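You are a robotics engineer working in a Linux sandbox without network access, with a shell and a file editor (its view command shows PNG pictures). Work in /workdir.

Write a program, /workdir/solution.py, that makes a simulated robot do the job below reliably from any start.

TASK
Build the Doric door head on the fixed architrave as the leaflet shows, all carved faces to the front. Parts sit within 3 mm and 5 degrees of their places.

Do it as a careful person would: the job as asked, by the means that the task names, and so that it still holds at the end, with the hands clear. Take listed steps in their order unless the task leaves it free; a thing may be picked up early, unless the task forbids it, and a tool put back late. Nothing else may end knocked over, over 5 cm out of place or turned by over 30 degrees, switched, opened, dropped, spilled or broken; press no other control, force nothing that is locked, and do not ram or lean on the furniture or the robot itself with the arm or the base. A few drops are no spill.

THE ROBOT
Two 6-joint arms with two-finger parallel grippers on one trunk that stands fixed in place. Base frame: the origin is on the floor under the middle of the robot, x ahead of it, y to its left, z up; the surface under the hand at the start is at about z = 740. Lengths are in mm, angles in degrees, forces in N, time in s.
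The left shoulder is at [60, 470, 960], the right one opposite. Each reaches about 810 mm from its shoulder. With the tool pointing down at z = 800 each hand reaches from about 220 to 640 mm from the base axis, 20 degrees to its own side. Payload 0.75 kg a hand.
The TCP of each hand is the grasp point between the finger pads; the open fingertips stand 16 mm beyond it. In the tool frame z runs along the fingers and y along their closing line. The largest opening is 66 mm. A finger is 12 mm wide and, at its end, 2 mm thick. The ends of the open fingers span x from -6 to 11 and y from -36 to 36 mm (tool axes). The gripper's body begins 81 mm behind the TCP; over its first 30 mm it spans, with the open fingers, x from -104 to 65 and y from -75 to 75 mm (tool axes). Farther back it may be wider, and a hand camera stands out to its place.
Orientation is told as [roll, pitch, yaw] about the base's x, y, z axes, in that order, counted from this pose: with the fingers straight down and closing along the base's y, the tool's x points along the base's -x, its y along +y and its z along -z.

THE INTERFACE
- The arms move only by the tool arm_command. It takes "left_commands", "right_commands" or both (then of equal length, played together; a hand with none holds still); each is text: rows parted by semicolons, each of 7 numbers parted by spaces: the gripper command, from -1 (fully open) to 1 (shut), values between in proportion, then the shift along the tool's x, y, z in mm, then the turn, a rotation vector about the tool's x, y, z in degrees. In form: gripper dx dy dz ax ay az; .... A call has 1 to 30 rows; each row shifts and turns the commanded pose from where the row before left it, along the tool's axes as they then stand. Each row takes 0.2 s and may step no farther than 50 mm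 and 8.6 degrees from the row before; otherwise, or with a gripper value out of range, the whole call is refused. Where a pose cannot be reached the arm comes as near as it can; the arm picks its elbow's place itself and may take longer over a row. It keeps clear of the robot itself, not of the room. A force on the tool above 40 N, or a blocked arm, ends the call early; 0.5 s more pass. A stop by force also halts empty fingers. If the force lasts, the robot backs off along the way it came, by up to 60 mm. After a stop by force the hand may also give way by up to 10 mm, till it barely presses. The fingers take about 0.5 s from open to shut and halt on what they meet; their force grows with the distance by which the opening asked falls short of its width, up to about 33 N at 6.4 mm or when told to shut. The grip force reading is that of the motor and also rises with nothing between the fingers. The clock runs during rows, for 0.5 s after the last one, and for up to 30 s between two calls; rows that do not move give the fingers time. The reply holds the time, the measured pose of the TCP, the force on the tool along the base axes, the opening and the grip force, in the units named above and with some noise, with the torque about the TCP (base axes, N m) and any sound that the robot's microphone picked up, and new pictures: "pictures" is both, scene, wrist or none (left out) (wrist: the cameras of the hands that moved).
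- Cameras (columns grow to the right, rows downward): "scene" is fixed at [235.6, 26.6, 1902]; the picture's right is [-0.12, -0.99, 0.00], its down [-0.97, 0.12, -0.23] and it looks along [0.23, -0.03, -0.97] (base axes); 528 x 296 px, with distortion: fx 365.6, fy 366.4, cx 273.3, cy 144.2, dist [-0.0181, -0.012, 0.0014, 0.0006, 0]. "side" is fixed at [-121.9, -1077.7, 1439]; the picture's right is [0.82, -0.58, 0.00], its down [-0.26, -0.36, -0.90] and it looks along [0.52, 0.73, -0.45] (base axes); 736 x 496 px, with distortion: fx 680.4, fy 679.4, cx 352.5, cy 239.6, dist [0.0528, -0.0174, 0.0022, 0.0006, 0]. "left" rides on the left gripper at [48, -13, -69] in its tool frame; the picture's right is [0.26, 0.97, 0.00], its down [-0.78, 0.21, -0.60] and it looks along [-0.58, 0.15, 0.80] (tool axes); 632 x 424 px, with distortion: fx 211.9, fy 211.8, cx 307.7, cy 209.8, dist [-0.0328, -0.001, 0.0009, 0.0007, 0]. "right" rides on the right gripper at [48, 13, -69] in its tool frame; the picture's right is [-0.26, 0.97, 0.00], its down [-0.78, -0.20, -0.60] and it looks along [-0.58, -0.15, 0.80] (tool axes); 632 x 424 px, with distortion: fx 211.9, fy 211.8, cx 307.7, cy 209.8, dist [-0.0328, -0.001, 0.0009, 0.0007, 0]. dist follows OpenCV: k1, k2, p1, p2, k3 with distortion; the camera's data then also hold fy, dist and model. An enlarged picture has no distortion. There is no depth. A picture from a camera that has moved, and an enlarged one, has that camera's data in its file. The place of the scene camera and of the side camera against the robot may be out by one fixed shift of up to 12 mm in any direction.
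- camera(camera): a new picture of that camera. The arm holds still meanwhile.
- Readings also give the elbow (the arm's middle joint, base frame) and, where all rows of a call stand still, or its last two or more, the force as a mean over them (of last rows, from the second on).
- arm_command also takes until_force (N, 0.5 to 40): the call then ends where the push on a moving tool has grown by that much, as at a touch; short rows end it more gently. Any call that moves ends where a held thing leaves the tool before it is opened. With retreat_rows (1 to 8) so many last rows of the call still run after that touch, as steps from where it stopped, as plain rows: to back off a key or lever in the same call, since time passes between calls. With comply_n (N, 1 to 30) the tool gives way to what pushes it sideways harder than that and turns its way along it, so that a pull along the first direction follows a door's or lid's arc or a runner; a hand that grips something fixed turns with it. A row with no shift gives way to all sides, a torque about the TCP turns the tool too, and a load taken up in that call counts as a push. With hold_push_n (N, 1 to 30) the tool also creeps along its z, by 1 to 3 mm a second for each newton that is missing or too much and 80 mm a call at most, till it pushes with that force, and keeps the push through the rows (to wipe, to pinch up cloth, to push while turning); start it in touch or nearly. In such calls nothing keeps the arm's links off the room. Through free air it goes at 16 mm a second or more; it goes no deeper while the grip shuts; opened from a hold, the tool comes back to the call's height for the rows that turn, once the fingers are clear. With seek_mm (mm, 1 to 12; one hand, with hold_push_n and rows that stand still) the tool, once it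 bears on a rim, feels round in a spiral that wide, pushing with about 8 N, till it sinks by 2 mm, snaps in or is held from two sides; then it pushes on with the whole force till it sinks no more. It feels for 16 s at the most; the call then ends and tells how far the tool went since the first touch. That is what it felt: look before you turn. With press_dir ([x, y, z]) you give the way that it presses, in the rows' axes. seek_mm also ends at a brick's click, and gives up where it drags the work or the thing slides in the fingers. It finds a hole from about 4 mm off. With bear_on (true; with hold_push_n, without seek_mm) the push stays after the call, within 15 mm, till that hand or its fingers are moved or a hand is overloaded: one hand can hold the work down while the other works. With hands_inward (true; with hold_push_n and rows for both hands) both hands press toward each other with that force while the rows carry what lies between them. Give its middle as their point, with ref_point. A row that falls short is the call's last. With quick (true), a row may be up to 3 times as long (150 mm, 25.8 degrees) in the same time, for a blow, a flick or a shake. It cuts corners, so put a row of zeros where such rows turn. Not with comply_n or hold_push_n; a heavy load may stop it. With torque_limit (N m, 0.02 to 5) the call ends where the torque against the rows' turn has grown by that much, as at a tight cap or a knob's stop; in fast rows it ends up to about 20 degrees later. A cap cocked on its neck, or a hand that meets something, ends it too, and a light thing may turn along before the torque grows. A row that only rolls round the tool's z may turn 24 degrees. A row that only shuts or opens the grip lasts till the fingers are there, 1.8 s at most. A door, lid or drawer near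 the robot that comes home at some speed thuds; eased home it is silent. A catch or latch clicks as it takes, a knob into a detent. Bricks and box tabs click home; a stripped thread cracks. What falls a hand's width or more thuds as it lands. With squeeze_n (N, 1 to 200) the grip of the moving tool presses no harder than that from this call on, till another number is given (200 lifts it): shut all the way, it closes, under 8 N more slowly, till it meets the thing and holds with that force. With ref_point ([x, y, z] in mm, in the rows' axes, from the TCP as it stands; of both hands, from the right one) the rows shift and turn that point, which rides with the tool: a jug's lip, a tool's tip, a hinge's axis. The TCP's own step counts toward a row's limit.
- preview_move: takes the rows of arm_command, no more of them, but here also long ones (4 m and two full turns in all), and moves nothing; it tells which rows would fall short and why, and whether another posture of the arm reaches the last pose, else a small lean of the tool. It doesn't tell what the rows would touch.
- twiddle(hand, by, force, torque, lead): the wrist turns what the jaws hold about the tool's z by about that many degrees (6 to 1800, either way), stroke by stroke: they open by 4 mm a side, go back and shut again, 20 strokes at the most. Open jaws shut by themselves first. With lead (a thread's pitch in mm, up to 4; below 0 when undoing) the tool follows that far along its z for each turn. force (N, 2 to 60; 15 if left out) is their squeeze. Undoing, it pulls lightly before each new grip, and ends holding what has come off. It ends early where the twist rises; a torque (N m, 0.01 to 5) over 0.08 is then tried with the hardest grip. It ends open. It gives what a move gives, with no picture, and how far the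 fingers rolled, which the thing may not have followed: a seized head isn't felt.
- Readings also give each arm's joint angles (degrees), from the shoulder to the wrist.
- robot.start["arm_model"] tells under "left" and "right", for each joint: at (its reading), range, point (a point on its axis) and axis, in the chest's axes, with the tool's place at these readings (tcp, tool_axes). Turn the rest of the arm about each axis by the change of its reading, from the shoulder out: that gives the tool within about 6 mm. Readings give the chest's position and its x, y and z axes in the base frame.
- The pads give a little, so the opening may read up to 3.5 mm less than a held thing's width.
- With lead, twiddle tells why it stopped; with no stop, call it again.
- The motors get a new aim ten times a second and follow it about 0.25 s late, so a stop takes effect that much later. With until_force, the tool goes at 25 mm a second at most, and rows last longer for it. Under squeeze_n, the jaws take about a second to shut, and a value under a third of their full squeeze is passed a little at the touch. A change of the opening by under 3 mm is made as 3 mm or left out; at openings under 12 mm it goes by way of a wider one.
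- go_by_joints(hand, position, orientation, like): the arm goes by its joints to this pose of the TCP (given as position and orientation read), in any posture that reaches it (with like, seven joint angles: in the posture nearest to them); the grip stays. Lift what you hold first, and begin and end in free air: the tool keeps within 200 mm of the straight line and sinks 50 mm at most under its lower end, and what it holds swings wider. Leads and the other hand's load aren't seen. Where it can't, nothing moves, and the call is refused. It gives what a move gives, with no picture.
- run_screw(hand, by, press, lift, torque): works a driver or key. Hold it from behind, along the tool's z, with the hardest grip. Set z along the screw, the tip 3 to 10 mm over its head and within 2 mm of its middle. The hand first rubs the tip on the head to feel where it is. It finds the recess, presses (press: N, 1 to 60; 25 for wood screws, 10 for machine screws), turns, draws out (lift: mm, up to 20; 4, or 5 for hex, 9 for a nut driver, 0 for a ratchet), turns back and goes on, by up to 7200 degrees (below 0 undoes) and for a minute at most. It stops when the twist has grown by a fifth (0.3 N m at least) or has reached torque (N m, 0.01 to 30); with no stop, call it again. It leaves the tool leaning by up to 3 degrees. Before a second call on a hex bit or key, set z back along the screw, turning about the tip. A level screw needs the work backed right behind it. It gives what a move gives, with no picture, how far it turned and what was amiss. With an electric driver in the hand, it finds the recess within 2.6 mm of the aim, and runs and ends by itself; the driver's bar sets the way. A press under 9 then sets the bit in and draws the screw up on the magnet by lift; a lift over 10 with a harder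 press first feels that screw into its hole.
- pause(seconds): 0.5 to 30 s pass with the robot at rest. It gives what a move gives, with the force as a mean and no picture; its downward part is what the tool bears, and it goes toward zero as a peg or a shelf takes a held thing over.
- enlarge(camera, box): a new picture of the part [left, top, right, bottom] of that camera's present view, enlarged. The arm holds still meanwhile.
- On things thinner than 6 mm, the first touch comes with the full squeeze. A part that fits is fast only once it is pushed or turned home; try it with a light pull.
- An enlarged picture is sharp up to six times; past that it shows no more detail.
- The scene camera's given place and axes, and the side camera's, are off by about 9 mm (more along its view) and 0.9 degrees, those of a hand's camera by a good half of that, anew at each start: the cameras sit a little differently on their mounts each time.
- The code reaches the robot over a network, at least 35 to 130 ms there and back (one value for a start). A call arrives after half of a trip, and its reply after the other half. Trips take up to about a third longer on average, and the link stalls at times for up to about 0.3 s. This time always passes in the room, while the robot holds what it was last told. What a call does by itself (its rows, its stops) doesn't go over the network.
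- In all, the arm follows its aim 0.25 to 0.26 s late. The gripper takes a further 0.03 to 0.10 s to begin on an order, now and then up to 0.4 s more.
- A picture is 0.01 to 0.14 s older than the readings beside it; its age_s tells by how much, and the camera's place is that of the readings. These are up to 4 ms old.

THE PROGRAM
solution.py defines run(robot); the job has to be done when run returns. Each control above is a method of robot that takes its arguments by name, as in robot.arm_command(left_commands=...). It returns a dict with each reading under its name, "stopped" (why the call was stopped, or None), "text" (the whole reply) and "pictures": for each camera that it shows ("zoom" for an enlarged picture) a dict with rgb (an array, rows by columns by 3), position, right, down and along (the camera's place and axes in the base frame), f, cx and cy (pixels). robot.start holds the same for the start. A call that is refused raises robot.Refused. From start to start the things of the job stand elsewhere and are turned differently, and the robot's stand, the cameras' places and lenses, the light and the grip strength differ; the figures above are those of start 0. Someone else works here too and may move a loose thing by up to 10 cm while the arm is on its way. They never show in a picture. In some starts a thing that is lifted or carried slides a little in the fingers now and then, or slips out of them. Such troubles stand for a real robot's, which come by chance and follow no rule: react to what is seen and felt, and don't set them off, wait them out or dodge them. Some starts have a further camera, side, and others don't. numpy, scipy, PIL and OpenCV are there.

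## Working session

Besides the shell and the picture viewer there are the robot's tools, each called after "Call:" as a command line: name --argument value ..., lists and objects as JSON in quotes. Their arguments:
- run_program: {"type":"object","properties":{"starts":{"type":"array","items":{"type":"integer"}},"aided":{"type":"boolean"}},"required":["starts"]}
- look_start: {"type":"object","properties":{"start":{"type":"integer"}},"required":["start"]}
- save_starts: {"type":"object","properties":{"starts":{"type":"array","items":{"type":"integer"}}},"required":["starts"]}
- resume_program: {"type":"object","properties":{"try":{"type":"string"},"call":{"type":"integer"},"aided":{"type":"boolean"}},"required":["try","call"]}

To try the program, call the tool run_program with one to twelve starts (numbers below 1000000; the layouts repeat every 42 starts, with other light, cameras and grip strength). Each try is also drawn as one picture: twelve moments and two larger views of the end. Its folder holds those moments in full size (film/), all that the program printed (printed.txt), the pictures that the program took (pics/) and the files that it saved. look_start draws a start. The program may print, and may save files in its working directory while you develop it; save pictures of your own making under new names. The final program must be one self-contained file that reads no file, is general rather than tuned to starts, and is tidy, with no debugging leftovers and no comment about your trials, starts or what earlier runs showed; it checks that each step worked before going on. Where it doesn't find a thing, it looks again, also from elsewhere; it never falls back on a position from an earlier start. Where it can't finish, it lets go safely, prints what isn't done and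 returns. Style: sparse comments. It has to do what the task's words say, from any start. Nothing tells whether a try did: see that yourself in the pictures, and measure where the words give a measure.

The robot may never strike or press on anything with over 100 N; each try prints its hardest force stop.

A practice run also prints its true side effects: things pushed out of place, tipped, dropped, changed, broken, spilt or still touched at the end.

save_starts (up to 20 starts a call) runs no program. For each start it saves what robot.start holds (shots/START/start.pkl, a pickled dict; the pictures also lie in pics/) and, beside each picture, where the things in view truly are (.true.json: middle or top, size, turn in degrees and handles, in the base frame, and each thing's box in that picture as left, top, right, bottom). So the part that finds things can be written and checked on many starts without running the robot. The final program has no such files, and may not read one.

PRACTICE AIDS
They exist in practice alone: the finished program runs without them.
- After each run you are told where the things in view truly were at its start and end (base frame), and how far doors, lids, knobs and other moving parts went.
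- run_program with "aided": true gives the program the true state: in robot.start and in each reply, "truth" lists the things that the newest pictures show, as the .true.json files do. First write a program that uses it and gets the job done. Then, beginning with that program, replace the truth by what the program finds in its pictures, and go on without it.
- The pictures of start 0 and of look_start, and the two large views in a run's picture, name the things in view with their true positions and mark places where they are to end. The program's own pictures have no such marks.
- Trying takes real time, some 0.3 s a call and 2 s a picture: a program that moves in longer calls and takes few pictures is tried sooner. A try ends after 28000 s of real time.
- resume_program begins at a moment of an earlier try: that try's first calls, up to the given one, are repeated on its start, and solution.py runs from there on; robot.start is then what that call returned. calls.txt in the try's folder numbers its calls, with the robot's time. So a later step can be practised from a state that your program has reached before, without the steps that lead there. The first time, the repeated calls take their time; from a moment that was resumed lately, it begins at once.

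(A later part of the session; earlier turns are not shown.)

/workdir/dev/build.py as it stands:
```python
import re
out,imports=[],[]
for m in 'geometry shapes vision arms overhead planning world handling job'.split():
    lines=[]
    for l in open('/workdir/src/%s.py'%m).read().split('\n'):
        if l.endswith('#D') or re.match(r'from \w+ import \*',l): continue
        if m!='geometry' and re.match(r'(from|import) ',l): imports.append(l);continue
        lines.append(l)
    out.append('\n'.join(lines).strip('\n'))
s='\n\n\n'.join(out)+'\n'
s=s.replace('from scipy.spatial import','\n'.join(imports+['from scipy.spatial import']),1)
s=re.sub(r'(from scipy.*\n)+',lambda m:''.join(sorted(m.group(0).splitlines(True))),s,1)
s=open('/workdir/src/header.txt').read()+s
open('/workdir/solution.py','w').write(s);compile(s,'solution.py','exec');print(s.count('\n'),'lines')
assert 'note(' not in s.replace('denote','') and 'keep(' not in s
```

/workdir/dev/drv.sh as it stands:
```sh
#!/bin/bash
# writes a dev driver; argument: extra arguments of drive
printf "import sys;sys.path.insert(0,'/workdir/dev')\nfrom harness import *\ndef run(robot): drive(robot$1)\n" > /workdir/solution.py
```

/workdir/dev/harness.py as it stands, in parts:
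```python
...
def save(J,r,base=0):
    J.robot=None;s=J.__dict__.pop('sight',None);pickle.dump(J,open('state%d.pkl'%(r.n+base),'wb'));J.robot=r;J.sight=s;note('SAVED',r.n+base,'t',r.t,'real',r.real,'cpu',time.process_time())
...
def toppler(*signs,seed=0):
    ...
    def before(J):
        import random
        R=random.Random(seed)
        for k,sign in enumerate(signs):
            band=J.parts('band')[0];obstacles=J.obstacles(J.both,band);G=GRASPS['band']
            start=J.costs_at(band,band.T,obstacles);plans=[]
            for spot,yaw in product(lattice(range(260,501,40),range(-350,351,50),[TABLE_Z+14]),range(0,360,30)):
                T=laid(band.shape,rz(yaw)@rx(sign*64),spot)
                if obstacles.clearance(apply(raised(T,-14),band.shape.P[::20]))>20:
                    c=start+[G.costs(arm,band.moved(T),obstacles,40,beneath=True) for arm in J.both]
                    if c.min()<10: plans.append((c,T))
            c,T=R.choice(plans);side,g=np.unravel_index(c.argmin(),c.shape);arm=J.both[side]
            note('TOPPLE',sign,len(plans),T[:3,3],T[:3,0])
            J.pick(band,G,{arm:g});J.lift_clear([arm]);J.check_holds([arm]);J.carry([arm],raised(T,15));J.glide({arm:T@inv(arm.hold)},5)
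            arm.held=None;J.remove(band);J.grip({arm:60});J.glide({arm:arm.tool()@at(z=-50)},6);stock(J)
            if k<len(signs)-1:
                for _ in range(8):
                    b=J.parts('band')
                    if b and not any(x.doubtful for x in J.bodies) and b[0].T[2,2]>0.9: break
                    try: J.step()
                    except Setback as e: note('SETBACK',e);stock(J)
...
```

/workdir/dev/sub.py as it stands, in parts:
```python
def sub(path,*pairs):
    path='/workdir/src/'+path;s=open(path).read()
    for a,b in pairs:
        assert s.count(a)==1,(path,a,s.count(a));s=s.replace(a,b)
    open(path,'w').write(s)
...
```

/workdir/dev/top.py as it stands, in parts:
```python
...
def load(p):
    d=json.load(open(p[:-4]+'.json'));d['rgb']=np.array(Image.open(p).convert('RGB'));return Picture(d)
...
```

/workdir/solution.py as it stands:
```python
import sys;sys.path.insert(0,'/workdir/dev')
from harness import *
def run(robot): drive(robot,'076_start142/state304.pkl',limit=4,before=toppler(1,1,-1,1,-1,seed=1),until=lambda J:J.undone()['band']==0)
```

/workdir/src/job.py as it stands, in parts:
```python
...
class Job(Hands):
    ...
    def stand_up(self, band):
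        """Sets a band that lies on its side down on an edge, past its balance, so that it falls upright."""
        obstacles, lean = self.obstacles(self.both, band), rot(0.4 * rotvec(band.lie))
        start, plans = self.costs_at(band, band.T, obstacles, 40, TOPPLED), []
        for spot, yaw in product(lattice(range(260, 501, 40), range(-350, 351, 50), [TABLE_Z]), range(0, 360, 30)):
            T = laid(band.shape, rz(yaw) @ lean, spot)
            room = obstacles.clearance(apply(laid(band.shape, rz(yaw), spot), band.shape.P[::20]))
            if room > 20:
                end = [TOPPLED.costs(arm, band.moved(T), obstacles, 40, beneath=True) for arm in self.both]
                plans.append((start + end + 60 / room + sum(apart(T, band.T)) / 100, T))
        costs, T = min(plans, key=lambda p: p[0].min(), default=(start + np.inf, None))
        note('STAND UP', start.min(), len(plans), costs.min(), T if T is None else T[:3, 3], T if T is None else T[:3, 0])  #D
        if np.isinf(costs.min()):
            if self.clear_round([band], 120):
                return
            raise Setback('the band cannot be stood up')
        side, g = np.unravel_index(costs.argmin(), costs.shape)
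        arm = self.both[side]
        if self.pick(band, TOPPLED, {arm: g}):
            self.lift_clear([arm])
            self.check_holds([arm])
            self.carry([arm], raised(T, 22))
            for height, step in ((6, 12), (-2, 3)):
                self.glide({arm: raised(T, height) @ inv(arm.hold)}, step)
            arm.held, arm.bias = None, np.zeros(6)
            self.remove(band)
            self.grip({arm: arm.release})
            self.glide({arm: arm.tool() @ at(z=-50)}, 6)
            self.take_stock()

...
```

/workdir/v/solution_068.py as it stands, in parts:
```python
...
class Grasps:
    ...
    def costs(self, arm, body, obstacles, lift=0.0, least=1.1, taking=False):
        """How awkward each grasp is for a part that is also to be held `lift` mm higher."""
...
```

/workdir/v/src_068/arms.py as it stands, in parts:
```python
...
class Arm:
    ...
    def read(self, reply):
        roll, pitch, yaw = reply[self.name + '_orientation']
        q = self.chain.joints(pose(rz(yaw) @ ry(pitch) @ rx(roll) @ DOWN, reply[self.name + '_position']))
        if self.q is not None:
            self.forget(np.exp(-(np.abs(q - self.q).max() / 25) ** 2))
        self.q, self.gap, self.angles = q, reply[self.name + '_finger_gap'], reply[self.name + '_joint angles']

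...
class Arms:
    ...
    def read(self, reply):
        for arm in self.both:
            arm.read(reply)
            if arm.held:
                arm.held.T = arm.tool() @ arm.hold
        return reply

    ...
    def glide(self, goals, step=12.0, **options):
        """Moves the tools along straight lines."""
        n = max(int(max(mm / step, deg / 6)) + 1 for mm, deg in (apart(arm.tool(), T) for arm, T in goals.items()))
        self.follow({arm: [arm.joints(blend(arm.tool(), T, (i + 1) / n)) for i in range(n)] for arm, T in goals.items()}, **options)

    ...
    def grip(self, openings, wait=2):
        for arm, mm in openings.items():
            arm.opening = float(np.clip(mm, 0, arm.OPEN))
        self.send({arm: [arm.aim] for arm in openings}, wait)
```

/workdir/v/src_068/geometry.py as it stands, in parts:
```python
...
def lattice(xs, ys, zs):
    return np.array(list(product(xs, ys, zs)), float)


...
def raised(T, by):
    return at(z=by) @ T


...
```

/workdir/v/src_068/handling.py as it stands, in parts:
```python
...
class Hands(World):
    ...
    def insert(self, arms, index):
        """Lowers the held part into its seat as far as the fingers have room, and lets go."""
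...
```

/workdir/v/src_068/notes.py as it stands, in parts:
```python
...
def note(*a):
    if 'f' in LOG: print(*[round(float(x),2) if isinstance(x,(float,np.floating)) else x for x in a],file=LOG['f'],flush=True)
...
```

Call:
resume_program --try "076_start142" --call 304

```text
start 142: the program ran to its end; ended at 557 s after 28 calls; force stops 0; side effects: none; picture: runs/079_start142/film.png
truly, at the start (base frame, mm): grooved triglyph middle [384.0, -341.0, 779.0], turned -66.0 degrees; grooved triglyph middle [439.0, -489.0, 779.0], turned -62.0 degrees; grooved triglyph middle [496.0, -387.0, 779.0], turned -93.0 degrees; grooved triglyph middle [528.0, -561.0, 779.0], turned -88.0 degrees; rosette panel middle [683.0, -310.0, 773.0], turned -123.0 degrees; rosette panel middle [618.0, -527.0, 773.0], turned -85.0 degrees; rosette panel middle [620.0, -413.0, 773.0], turned -78.0 degrees; slotted dentil band middle [706.0, 150.0, 762.0], turned 0.0 degrees; dovetailed dentil middle [370.0, -17.0, 751.0], turned -81.0 degrees; dovetailed dentil middle [508.0, -89.0, 751.0], turned -110.0 degrees; dovetailed dentil middle [378.0, -122.0, 751.0], turned -95.0 degrees; dovetailed dentil middle [480.0, -33.0, 751.0], turned -48.0 degrees; dovetailed dentil middle [509.0, -186.0, 751.0], turned -114.0 degrees; dovetailed dentil middle [444.0, -196.0, 751.0], turned -95.0 degrees; dovetailed dentil middle [345.0, -172.0, 751.0], turned -107.0 degrees; dovetailed dentil middle [461.0, -315.0, 751.0], turned -55.0 degrees
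truly, at the end (base frame, mm): grooved triglyph middle [570.0, -291.0, 837.0], turned -90.0 degrees; grooved triglyph middle [570.0, -63.0, 837.0], turned -90.0 degrees; grooved triglyph middle [570.0, 51.0, 837.0], turned -90.0 degrees; grooved triglyph middle [570.0, -177.0, 837.0], turned -90.0 degrees; rosette panel middle [571.0, -6.0, 831.0], turned -90.0 degrees; rosette panel middle [570.0, -120.0, 831.0], turned -90.0 degrees; rosette panel middle [570.0, -234.0, 831.0], turned -90.0 degrees; slotted dentil band middle [240.0, 293.0, 762.0], turned 90.0 degrees; dovetailed dentil middle [370.0, -17.0, 751.0], turned -81.0 degrees; dovetailed dentil middle [508.0, -89.0, 751.0], turned -110.0 degrees; dovetailed dentil middle [378.0, -122.0, 751.0], turned -95.0 degrees; dovetailed dentil middle [480.0, -33.0, 751.0], turned -48.0 degrees; dovetailed dentil middle [509.0, -186.0, 751.0], turned -114.0 degrees; dovetailed dentil middle [444.0, -196.0, 751.0], turned -95.0 degrees; dovetailed dentil middle [345.0, -172.0, 751.0], turned -107.0 degrees; dovetailed dentil middle [461.0, -315.0, 751.0], turned -55.0 degrees
```

```bash
cd /workdir; cut -c1-170 runs/079_start142/log.txt | grep -E "TOPPLE|found|STAND|SETB|PLAN|DONE|Error|File|SAVED|PUT|gaps"
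```

```text
TOPPLE 1 17 [239.8 300.  772.9] [0. 1. 0.]
  gaps [41.6]
  found band 0.54 [229.7 299.9 762.5] [ 0.2 -0.1 90.2]
  File "/workdir/dev/harness.py", line 41, in drive
  File "/workdir/dev/harness.py", line 97, in before
    raise IndexError('Cannot choose from an empty sequence')
IndexError: Cannot choose from an empty sequence
SAVED 332 t 556.5 real 28.27 cpu 7.49
```

```bash
cd /workdir; ls runs/079_start142/ runs/079_start142/pics | head -70; cut -c1-170 runs/079_start142/log.txt | head -30; python - <<'E'
import glob
from PIL import Image
p=glob.glob('runs/079_start142/survey*.jpg')[0];im=Image.open(p);print(im.size)
im.crop((100,600,800,900)).resize((1400,600)).save('v/m.png')
E
```

```text
runs/079_start142/:
calls.pkl
calls.txt
film
film.png
log.txt
pics
printed.txt
seen.pkl
solution.py
state332.pkl
survey26.jpg

runs/079_start142/pics:
344_left.json
344_left.png
348_left.json
348_left.png
352_left.json
352_left.png
362_scene.json
362_scene.png
363_zoom.json
363_zoom.png
364_zoom.json
364_zoom.png
365_zoom.json
365_zoom.png
366_zoom.json
366_zoom.png
367_zoom.json
367_zoom.png
368_zoom.json
368_zoom.png
369_zoom.json
369_zoom.png
370_zoom.json
370_zoom.png
371_zoom.json
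371_zoom.png
372_zoom.json
372_zoom.png
374_left.json
374_left.png
TOPPLE 1 17 [239.8 300.  772.9] [0. 1. 0.]
PICK band [516.2 154.4 762.7] [('l', np.int64(169), np.float64(42.0), array([ 0.,  0., 26.]), array([ 0.3,  0. , -1. ]))]
  look l blur 1.19 score 0.61 475 [-0.1 -0.4 -0.2  0.  -0.  -0.1] []
   # 3
  refit band 0.81 314 [ 0.2  0.2 -0.1  0.   0.2 -0.1]
   settle l [-0.5  0.3 -1.9  0.   0.4  0.1] 0.94
  gaps [41.6]
  look l blur 0.65 score 0.59 528 [ 0.1 -0.   0.   0.  -0.  -0. ] []
   # 7
  refit band 0.76 305 [ 1.7 -0.4  0.2  0.   0.1  0.1]
  stays triglyph 3 0.48 191.0
  stays triglyph 1 0.45 187.0
  stays triglyph 2 0.44 190.0
  stays panel 2 0.6 92.0
  stays panel 1 0.55 100.0
  stays panel 0 0.59 76.0
  stays triglyph 0 0.48 215.0
  still corona 0.76 0.11 0.02
  still crown 0.66 0.03 0.05
  still dentil 0.36 0.29 0.32
  still dentil 0.38 0.3 0.55
  still dentil 0.34 0.47 0.56
  still dentil 0.4 0.1 0.2
  still dentil 0.39 0.17 0.34
  still dentil 0.34 0.34 0.56
  still dentil 0.31 0.15 0.76
  still dentil 0.3 0.05 0.77
  found band 0.54 [229.7 299.9 762.5] [ 0.2 -0.1 90.2]
  look l blur 0.97 score 0.73 139 [-0.2  0.4 -0.3  0.1  0.1  0.1] []
   # 28
(1400, 900)
```

```bash
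cd /workdir; python - <<'E'
from PIL import Image
W=Image.new('RGB',(1400,1030));W.paste(Image.open('v/m.png'),(0,0));W.paste(Image.open('runs/079_start142/pics/374_left.png'),(0,605));W.paste(Image.open('runs/079_start142/pics/362_scene.png'),(700,605));W.save('v/m2.png')
E
```

```text
(no output)
```

View /workdir/v/m2.png

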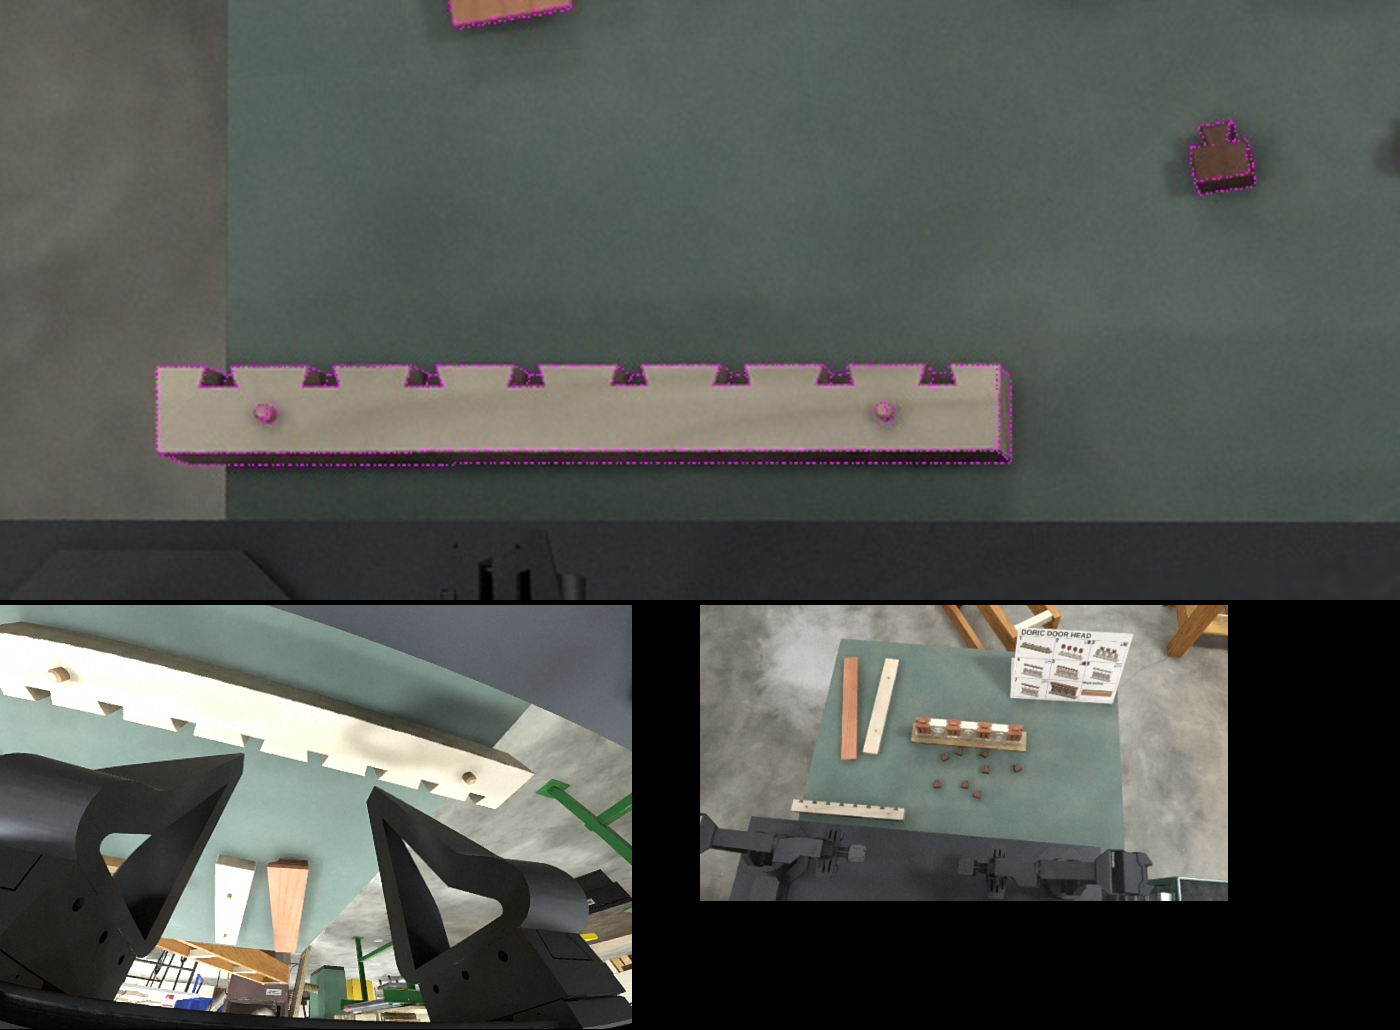

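```bash
cd /workdir; python - <<'E'
import sys;sys.path.insert(0,'dev')
from sub import *
sub('job.py',("range(-350, 351, 50)","range(-280, 281, 40)"))
s=open('dev/harness.py').read()
s=s.replace("lattice(range(260,501,40),range(-350,351,50),[TABLE_Z+14])","lattice(range(260,501,30),range(-300,301,40),[TABLE_Z])").replace("rx(sign*64)","rx(sign*59)").replace("raised(T,-14)","T").replace("if c.min()<10: plans","if c.min()<20: plans")
s=s.replace("J.glide({arm:T@inv(arm.hold)},5)\n","J.glide({arm:raised(T,-1)@inv(arm.hold)},3)\n").replace("J.grip({arm:60})","J.grip({arm:52})")
s=s.replace("            c,T=R.choice(plans)","            if not plans: note('NO TOPPLE',sign);continue\n            c,T=R.choice(sorted(plans,key=lambda p:p[0].min())[:6])")
open('dev/harness.py','w').write(s)
E
```

```text
(no output)
```

Call:
resume_program --try "076_start142" --call 304

```text
start 142: the program ran to its end; ended at 1034 s after 347 calls; force stops 0; side effects: none; picture: runs/080_start142/film.png
truly, at the start (base frame, mm): grooved triglyph middle [384.0, -341.0, 779.0], turned -66.0 degrees; grooved triglyph middle [439.0, -489.0, 779.0], turned -62.0 degrees; grooved triglyph middle [496.0, -387.0, 779.0], turned -93.0 degrees; grooved triglyph middle [528.0, -561.0, 779.0], turned -88.0 degrees; rosette panel middle [683.0, -310.0, 773.0], turned -123.0 degrees; rosette panel middle [618.0, -527.0, 773.0], turned -85.0 degrees; rosette panel middle [620.0, -413.0, 773.0], turned -78.0 degrees; slotted dentil band middle [706.0, 150.0, 762.0], turned 0.0 degrees; dovetailed dentil middle [370.0, -17.0, 751.0], turned -81.0 degrees; dovetailed dentil middle [508.0, -89.0, 751.0], turned -110.0 degrees; dovetailed dentil middle [378.0, -122.0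, 751.0], turned -95.0 degrees; dovetailed dentil middle [480.0, -33.0, 751.0], turned -48.0 degrees; dovetailed dentil middle [509.0, -186.0, 751.0], turned -114.0 degrees; dovetailed dentil middle [444.0, -196.0, 751.0], turned -95.0 degrees; dovetailed dentil middle [345.0, -172.0, 751.0], turned -107.0 degrees; dovetailed dentil middle [461.0, -315.0, 751.0], turned -55.0 degrees
truly, at the end (base frame, mm): grooved triglyph middle [570.0, -291.0, 837.0], turned -90.0 degrees; grooved triglyph middle [570.0, -63.0, 837.0], turned -90.0 degrees; grooved triglyph middle [570.0, 51.0, 837.0], turned -90.0 degrees; grooved triglyph middle [570.0, -177.0, 837.0], turned -90.0 degrees; rosette panel middle [570.0, -6.0, 831.0], turned -90.0 degrees; rosette panel middle [570.0, -120.0, 831.0], turned -90.0 degrees; rosette panel middle [570.0, -234.0, 831.0], turned -90.0 degrees; slotted dentil band middle [569.0, -121.0, 886.0], turned -90.0 degrees; dovetailed dentil middle [370.0, -17.0, 751.0], turned -81.0 degrees; dovetailed dentil middle [508.0, -89.0, 751.0], turned -110.0 degrees; dovetailed dentil middle [378.0, -122.0, 751.0], turned -95.0 degrees; dovetailed dentil middle [480.0, -33.0, 751.0], turned -48.0 degrees; dovetailed dentil middle [509.0, -186.0, 751.0], turned -114.0 degrees; dovetailed dentil middle [444.0, -196.0, 751.0], turned -95.0 degrees; dovetailed dentil middle [345.0, -172.0, 751.0], turned -107.0 degrees; dovetailed dentil middle [461.0, -315.0, 751.0], turned -55.0 degrees
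```

```bash
cd /workdir; cut -c1-170 runs/080_start142/log.txt | grep -E "TOPPLE|found|STAND|SETB|PLAN|DONE|Error|File|SAVED|PUT|gaps"
```

```text
TOPPLE 1 20 [240.7 300.  758. ] [0. 1. 0.]
  gaps [41.5]
  found band 0.52 [279.7 301.3 761. ] [69.2 69.7 69.6]
STAND UP 0.84 58 5.4 [328.5 273.4 752.3] [-0.5  0.9  0. ]
  gaps [35.8]
  found band 0.69 [321.7 272.4 762.5] [  0.   -0.1 120.4]
TOPPLE 1 25 [240.7 260.  758. ] [0. 1. 0.]
  gaps [41.6]
  found band 0.55 [278.  258.9 761. ] [69.5 69.2 69.2]
STAND UP 0.88 58 5.41 [328.5 273.4 752.3] [-0.5  0.9  0. ]
  gaps [35.6]
  found band 0.69 [321.8 271.5 762.5] [  0.   -0.1 120.5]
TOPPLE -1 25 [240.7 220.  758. ] [-0. -1.  0.]
  gaps [41.6]
  found band 0.57 [277.9 221.8 761. ] [-69.2  69.5 -69.1]
STAND UP 0.87 58 5.4 [328.5 233.4 752.3] [ 0.5 -0.9  0. ]
  gaps [35.8]
  found band 0.67 [323.5 229.6 762.5] [  0.1   0.  -59.8]
TOPPLE 1 25 [240.7 300.  758. ] [0. 1. 0.]
  gaps [41.6]
  found band 0.49 [276.3 303.3 761. ] [69.6 69.1 69. ]
STAND UP 0.84 58 5.52 [328.5 273.4 752.3] [-0.5  0.9  0. ]
  gaps [35.8]
  found band 0.69 [322.9 272.4 762.5] [  0.   -0.1 120.3]
TOPPLE -1 25 [240.7 220.  758. ] [-0. -1.  0.]
  gaps [41.6]
  found band 0.58 [277.3 223.2 761. ] [-69.3  69.3 -69. ]
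SAVED 557 t 907.9 real 225.25 cpu 49.33
SAVED 559 t 917.2 real 228.67 cpu 49.53
STAND UP 0.87 58 5.41 [328.5 233.4 752.3] [ 0.5 -0.9  0. ]
  gaps [35.8]
  found band 0.67 [322.8 229.  762.5] [  0.1   0.  -59.7]
SAVED 586 t 948.5 real 248.0 cpu 54.38
SAVED 588 t 957.6 real 251.44 cpu 54.59
PLAN band [inf inf] [1.4 1. ]
  gaps [41.6]
PUT band [270. -70. 740.] [  0.    0.  -90.1]
SAVED 604 t 983.2 real 266.7 cpu 55.92
PLAN band [4.6 2.3] [1.4 1. ]
  gaps [41.7, 41.6]
SAVED 651 t 1033.7 real 315.1 cpu 60.12
DONE stopped
SAVED 651 t 1033.7 real 315.1 cpu 60.12
```

```bash
cd /workdir; cp -r src v/src_080; grep -n -E "go_by" runs/075_start140/calls.txt; head -3 runs/075_start140/calls.txt; ls runs/075_start140/pics | grep -E "scene.png" | sort -n | tr '\n' ' '
```

```text
1:1 0.8 s go_by_joints
3:3 6.7 s go_by_joints
353:353 616.5 s go_by_joints
659:659 1037.5 s go_by_joints
1 0.8 s go_by_joints
2 6.0 s arm_command
3 6.7 s go_by_joints
000_scene.png 007_scene.png 062_scene.png 082_scene.png 113_scene.png 139_scene.png 157_scene.png 189_scene.png 208_scene.png 241_scene.png 271_scene.png 301_scene.png 319_scene.png 358_scene.png 375_scene.png 389_scene.png 405_scene.png 424_scene.png 465_scene.png 490_scene.png 514_scene.png 542_scene.png 563_scene.png 595_scene.png 621_scene.png 647_scene.png 683_scene.png 708_scene.png 722_scene.png 740_scene.png 782_scene.png 803_scene.png 
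```

View /workdir/runs/075_start140/film.png

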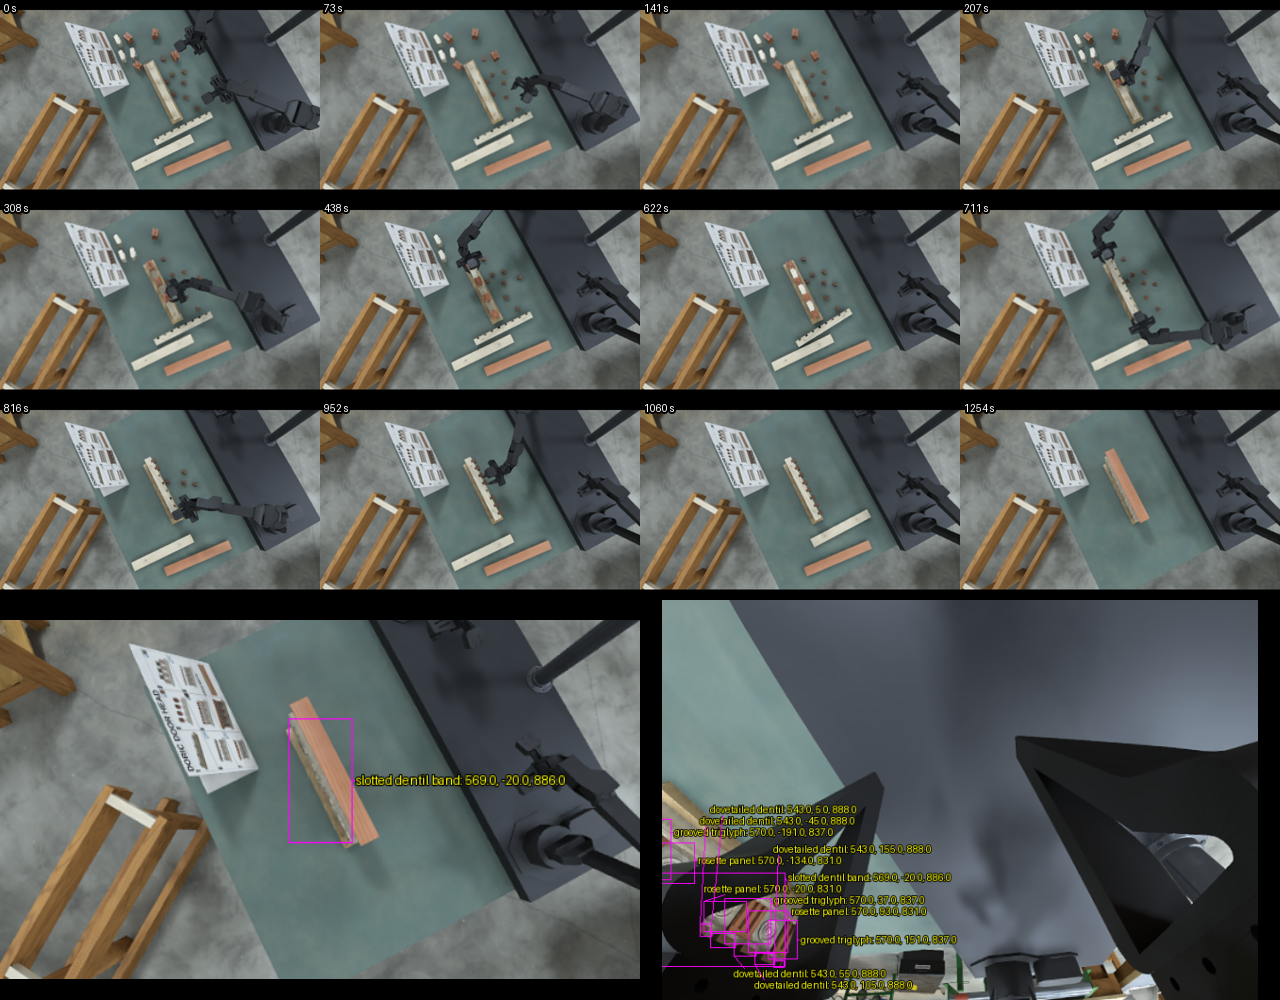

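```bash
cd /workdir; sed -n 645,668p runs/075_start140/calls.txt; python - <<'E'
import glob,json
from PIL import Image,ImageDraw
ps=sorted(glob.glob('runs/075_start140/pics/*.png'),key=lambda p:int(p.split('/')[-1].split('_')[0]))
sel=[p for p in ps if 683<=int(p.split('/')[-1].split('_')[0])<=708 and not p.endswith('zoom.png')]
for p in sel: print(p.split('/')[-1],json.load(open(p[:-4]+'.json'))['position'])
sel=sel[:9]
W=Image.new('RGB',(3*632,424*((len(sel)+2)//3)))
for i,p in enumerate(sel):
    W.paste(Image.open(p).convert('RGB'),(632*(i%3),424*(i//3)));ImageDraw.Draw(W).text((632*(i%3)+4,424*(i//3)+4),p.split('/')[-1],fill='yellow')
W.save('v/m.png');print(W.size)
E
```

```text
645 1006.6 s enlarge
646 1007.9 s camera
647 1015.7 s arm_command
648 1022.3 s arm_command
649 1023.1 s arm_command
650 1023.1 s camera
651 1024.3 s arm_command
652 1025.7 s arm_command
653 1027.1 s arm_command
654 1030.2 s arm_command
655 1030.3 s camera
656 1033.4 s arm_command
657 1036.4 s arm_command
658 1036.5 s camera
659 1037.5 s go_by_joints
660 1042.5 s arm_command
661 1042.5 s camera
662 1043.8 s arm_command
663 1045.2 s arm_command
664 1045.9 s arm_command
665 1047.1 s arm_command
666 1048.9 s arm_command
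667 1048.9 s camera
668 1050.2 s arm_command
683_scene.png [629.0, 123.8, 1941.1]
687_left.png [657.5, 318.2, 820.0]
692_left.png [657.4, 319.2, 814.6]
695_left.png [643.3, 323.3, 843.1]
698_left.png [358.1, 291.0, 805.4]
704_left.png [361.0, 288.3, 813.6]
708_scene.png [629.0, 123.8, 1941.1]
(1896, 1272)
```

View /workdir/v/m.png

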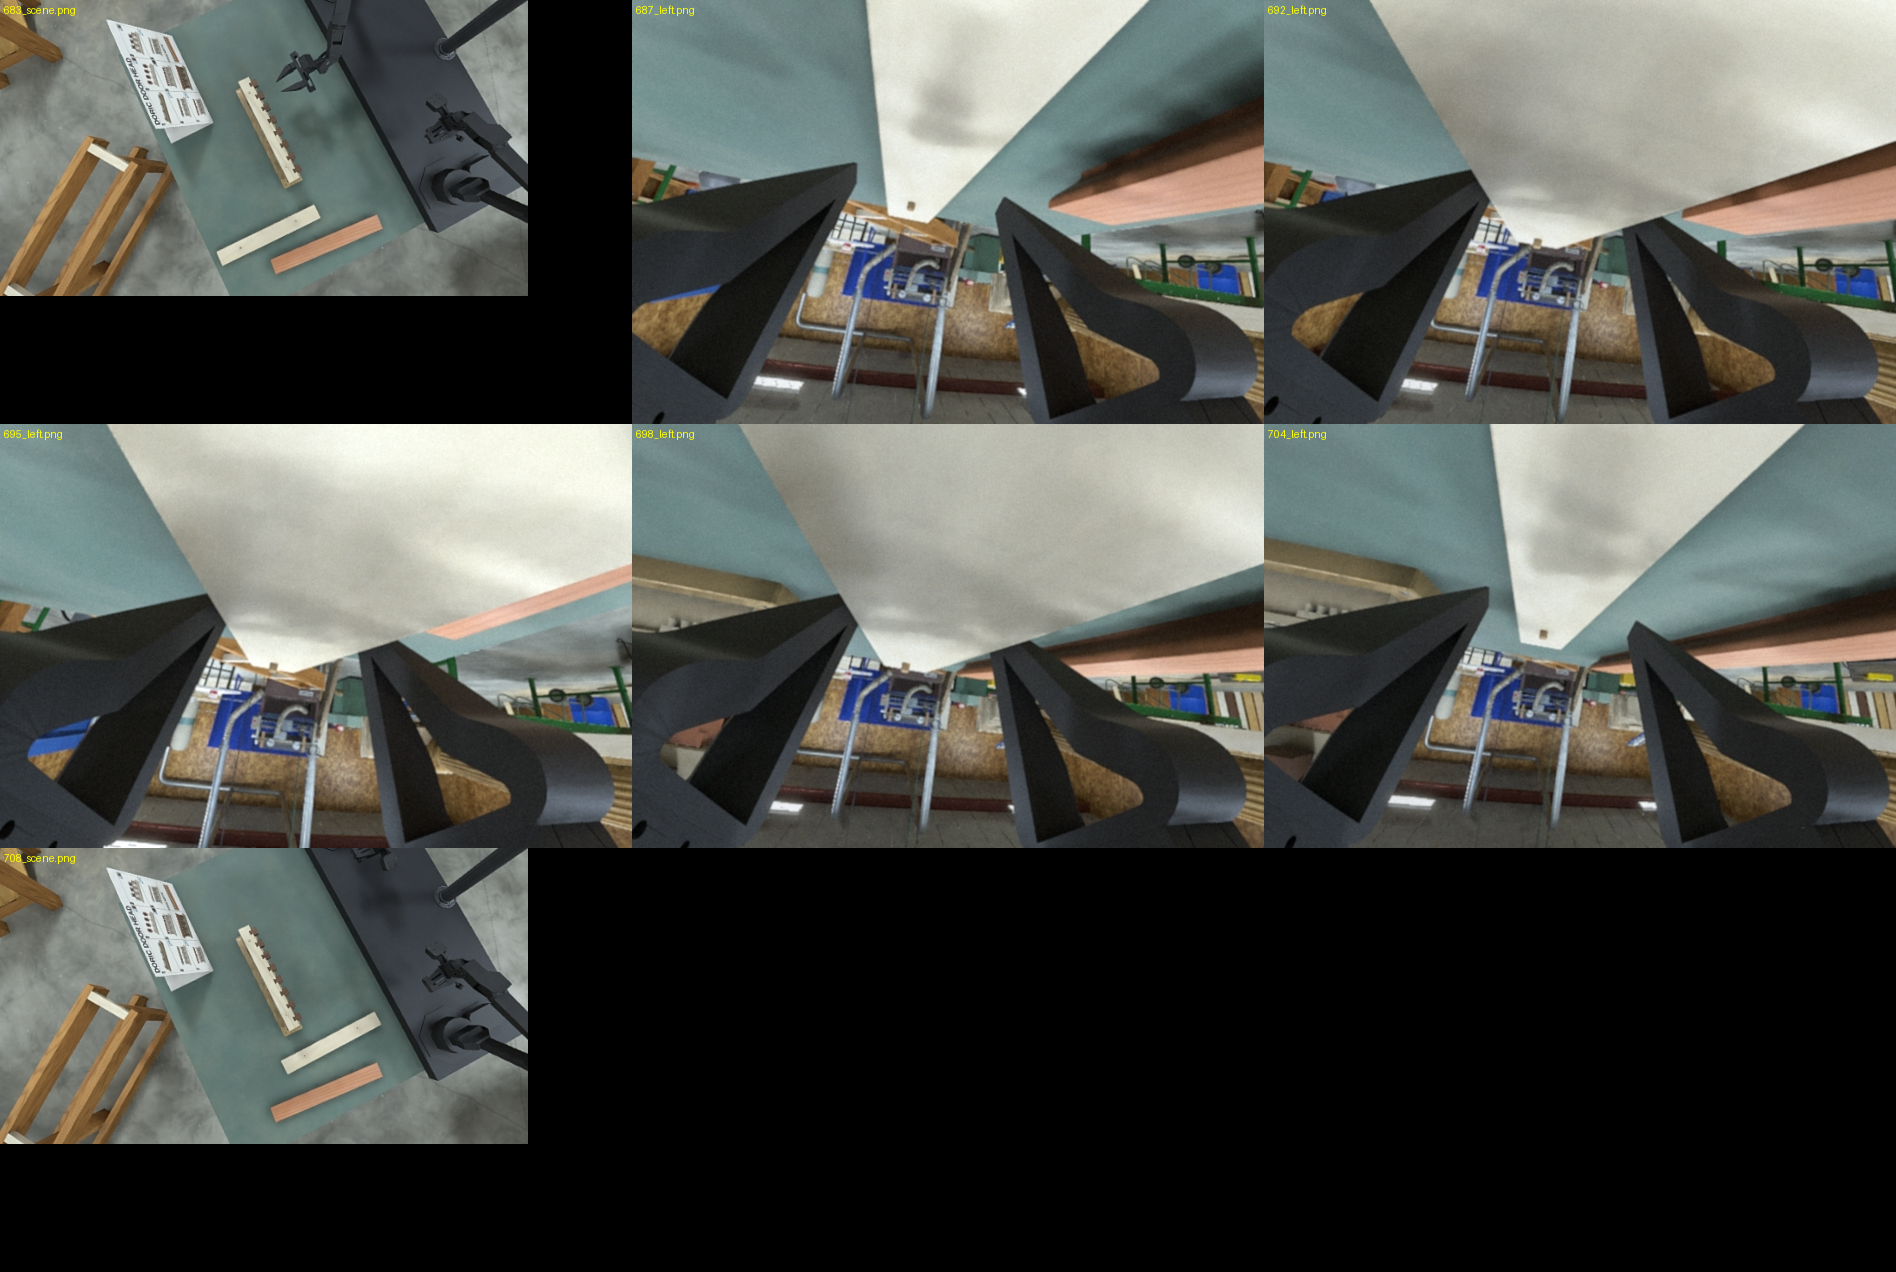

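```bash
cd /workdir
bash dev/drv.sh ",limit=16,before=dropper(0.4,seed=5,kinds=('band','corona','crown'))"
```

```text
(no output)
```

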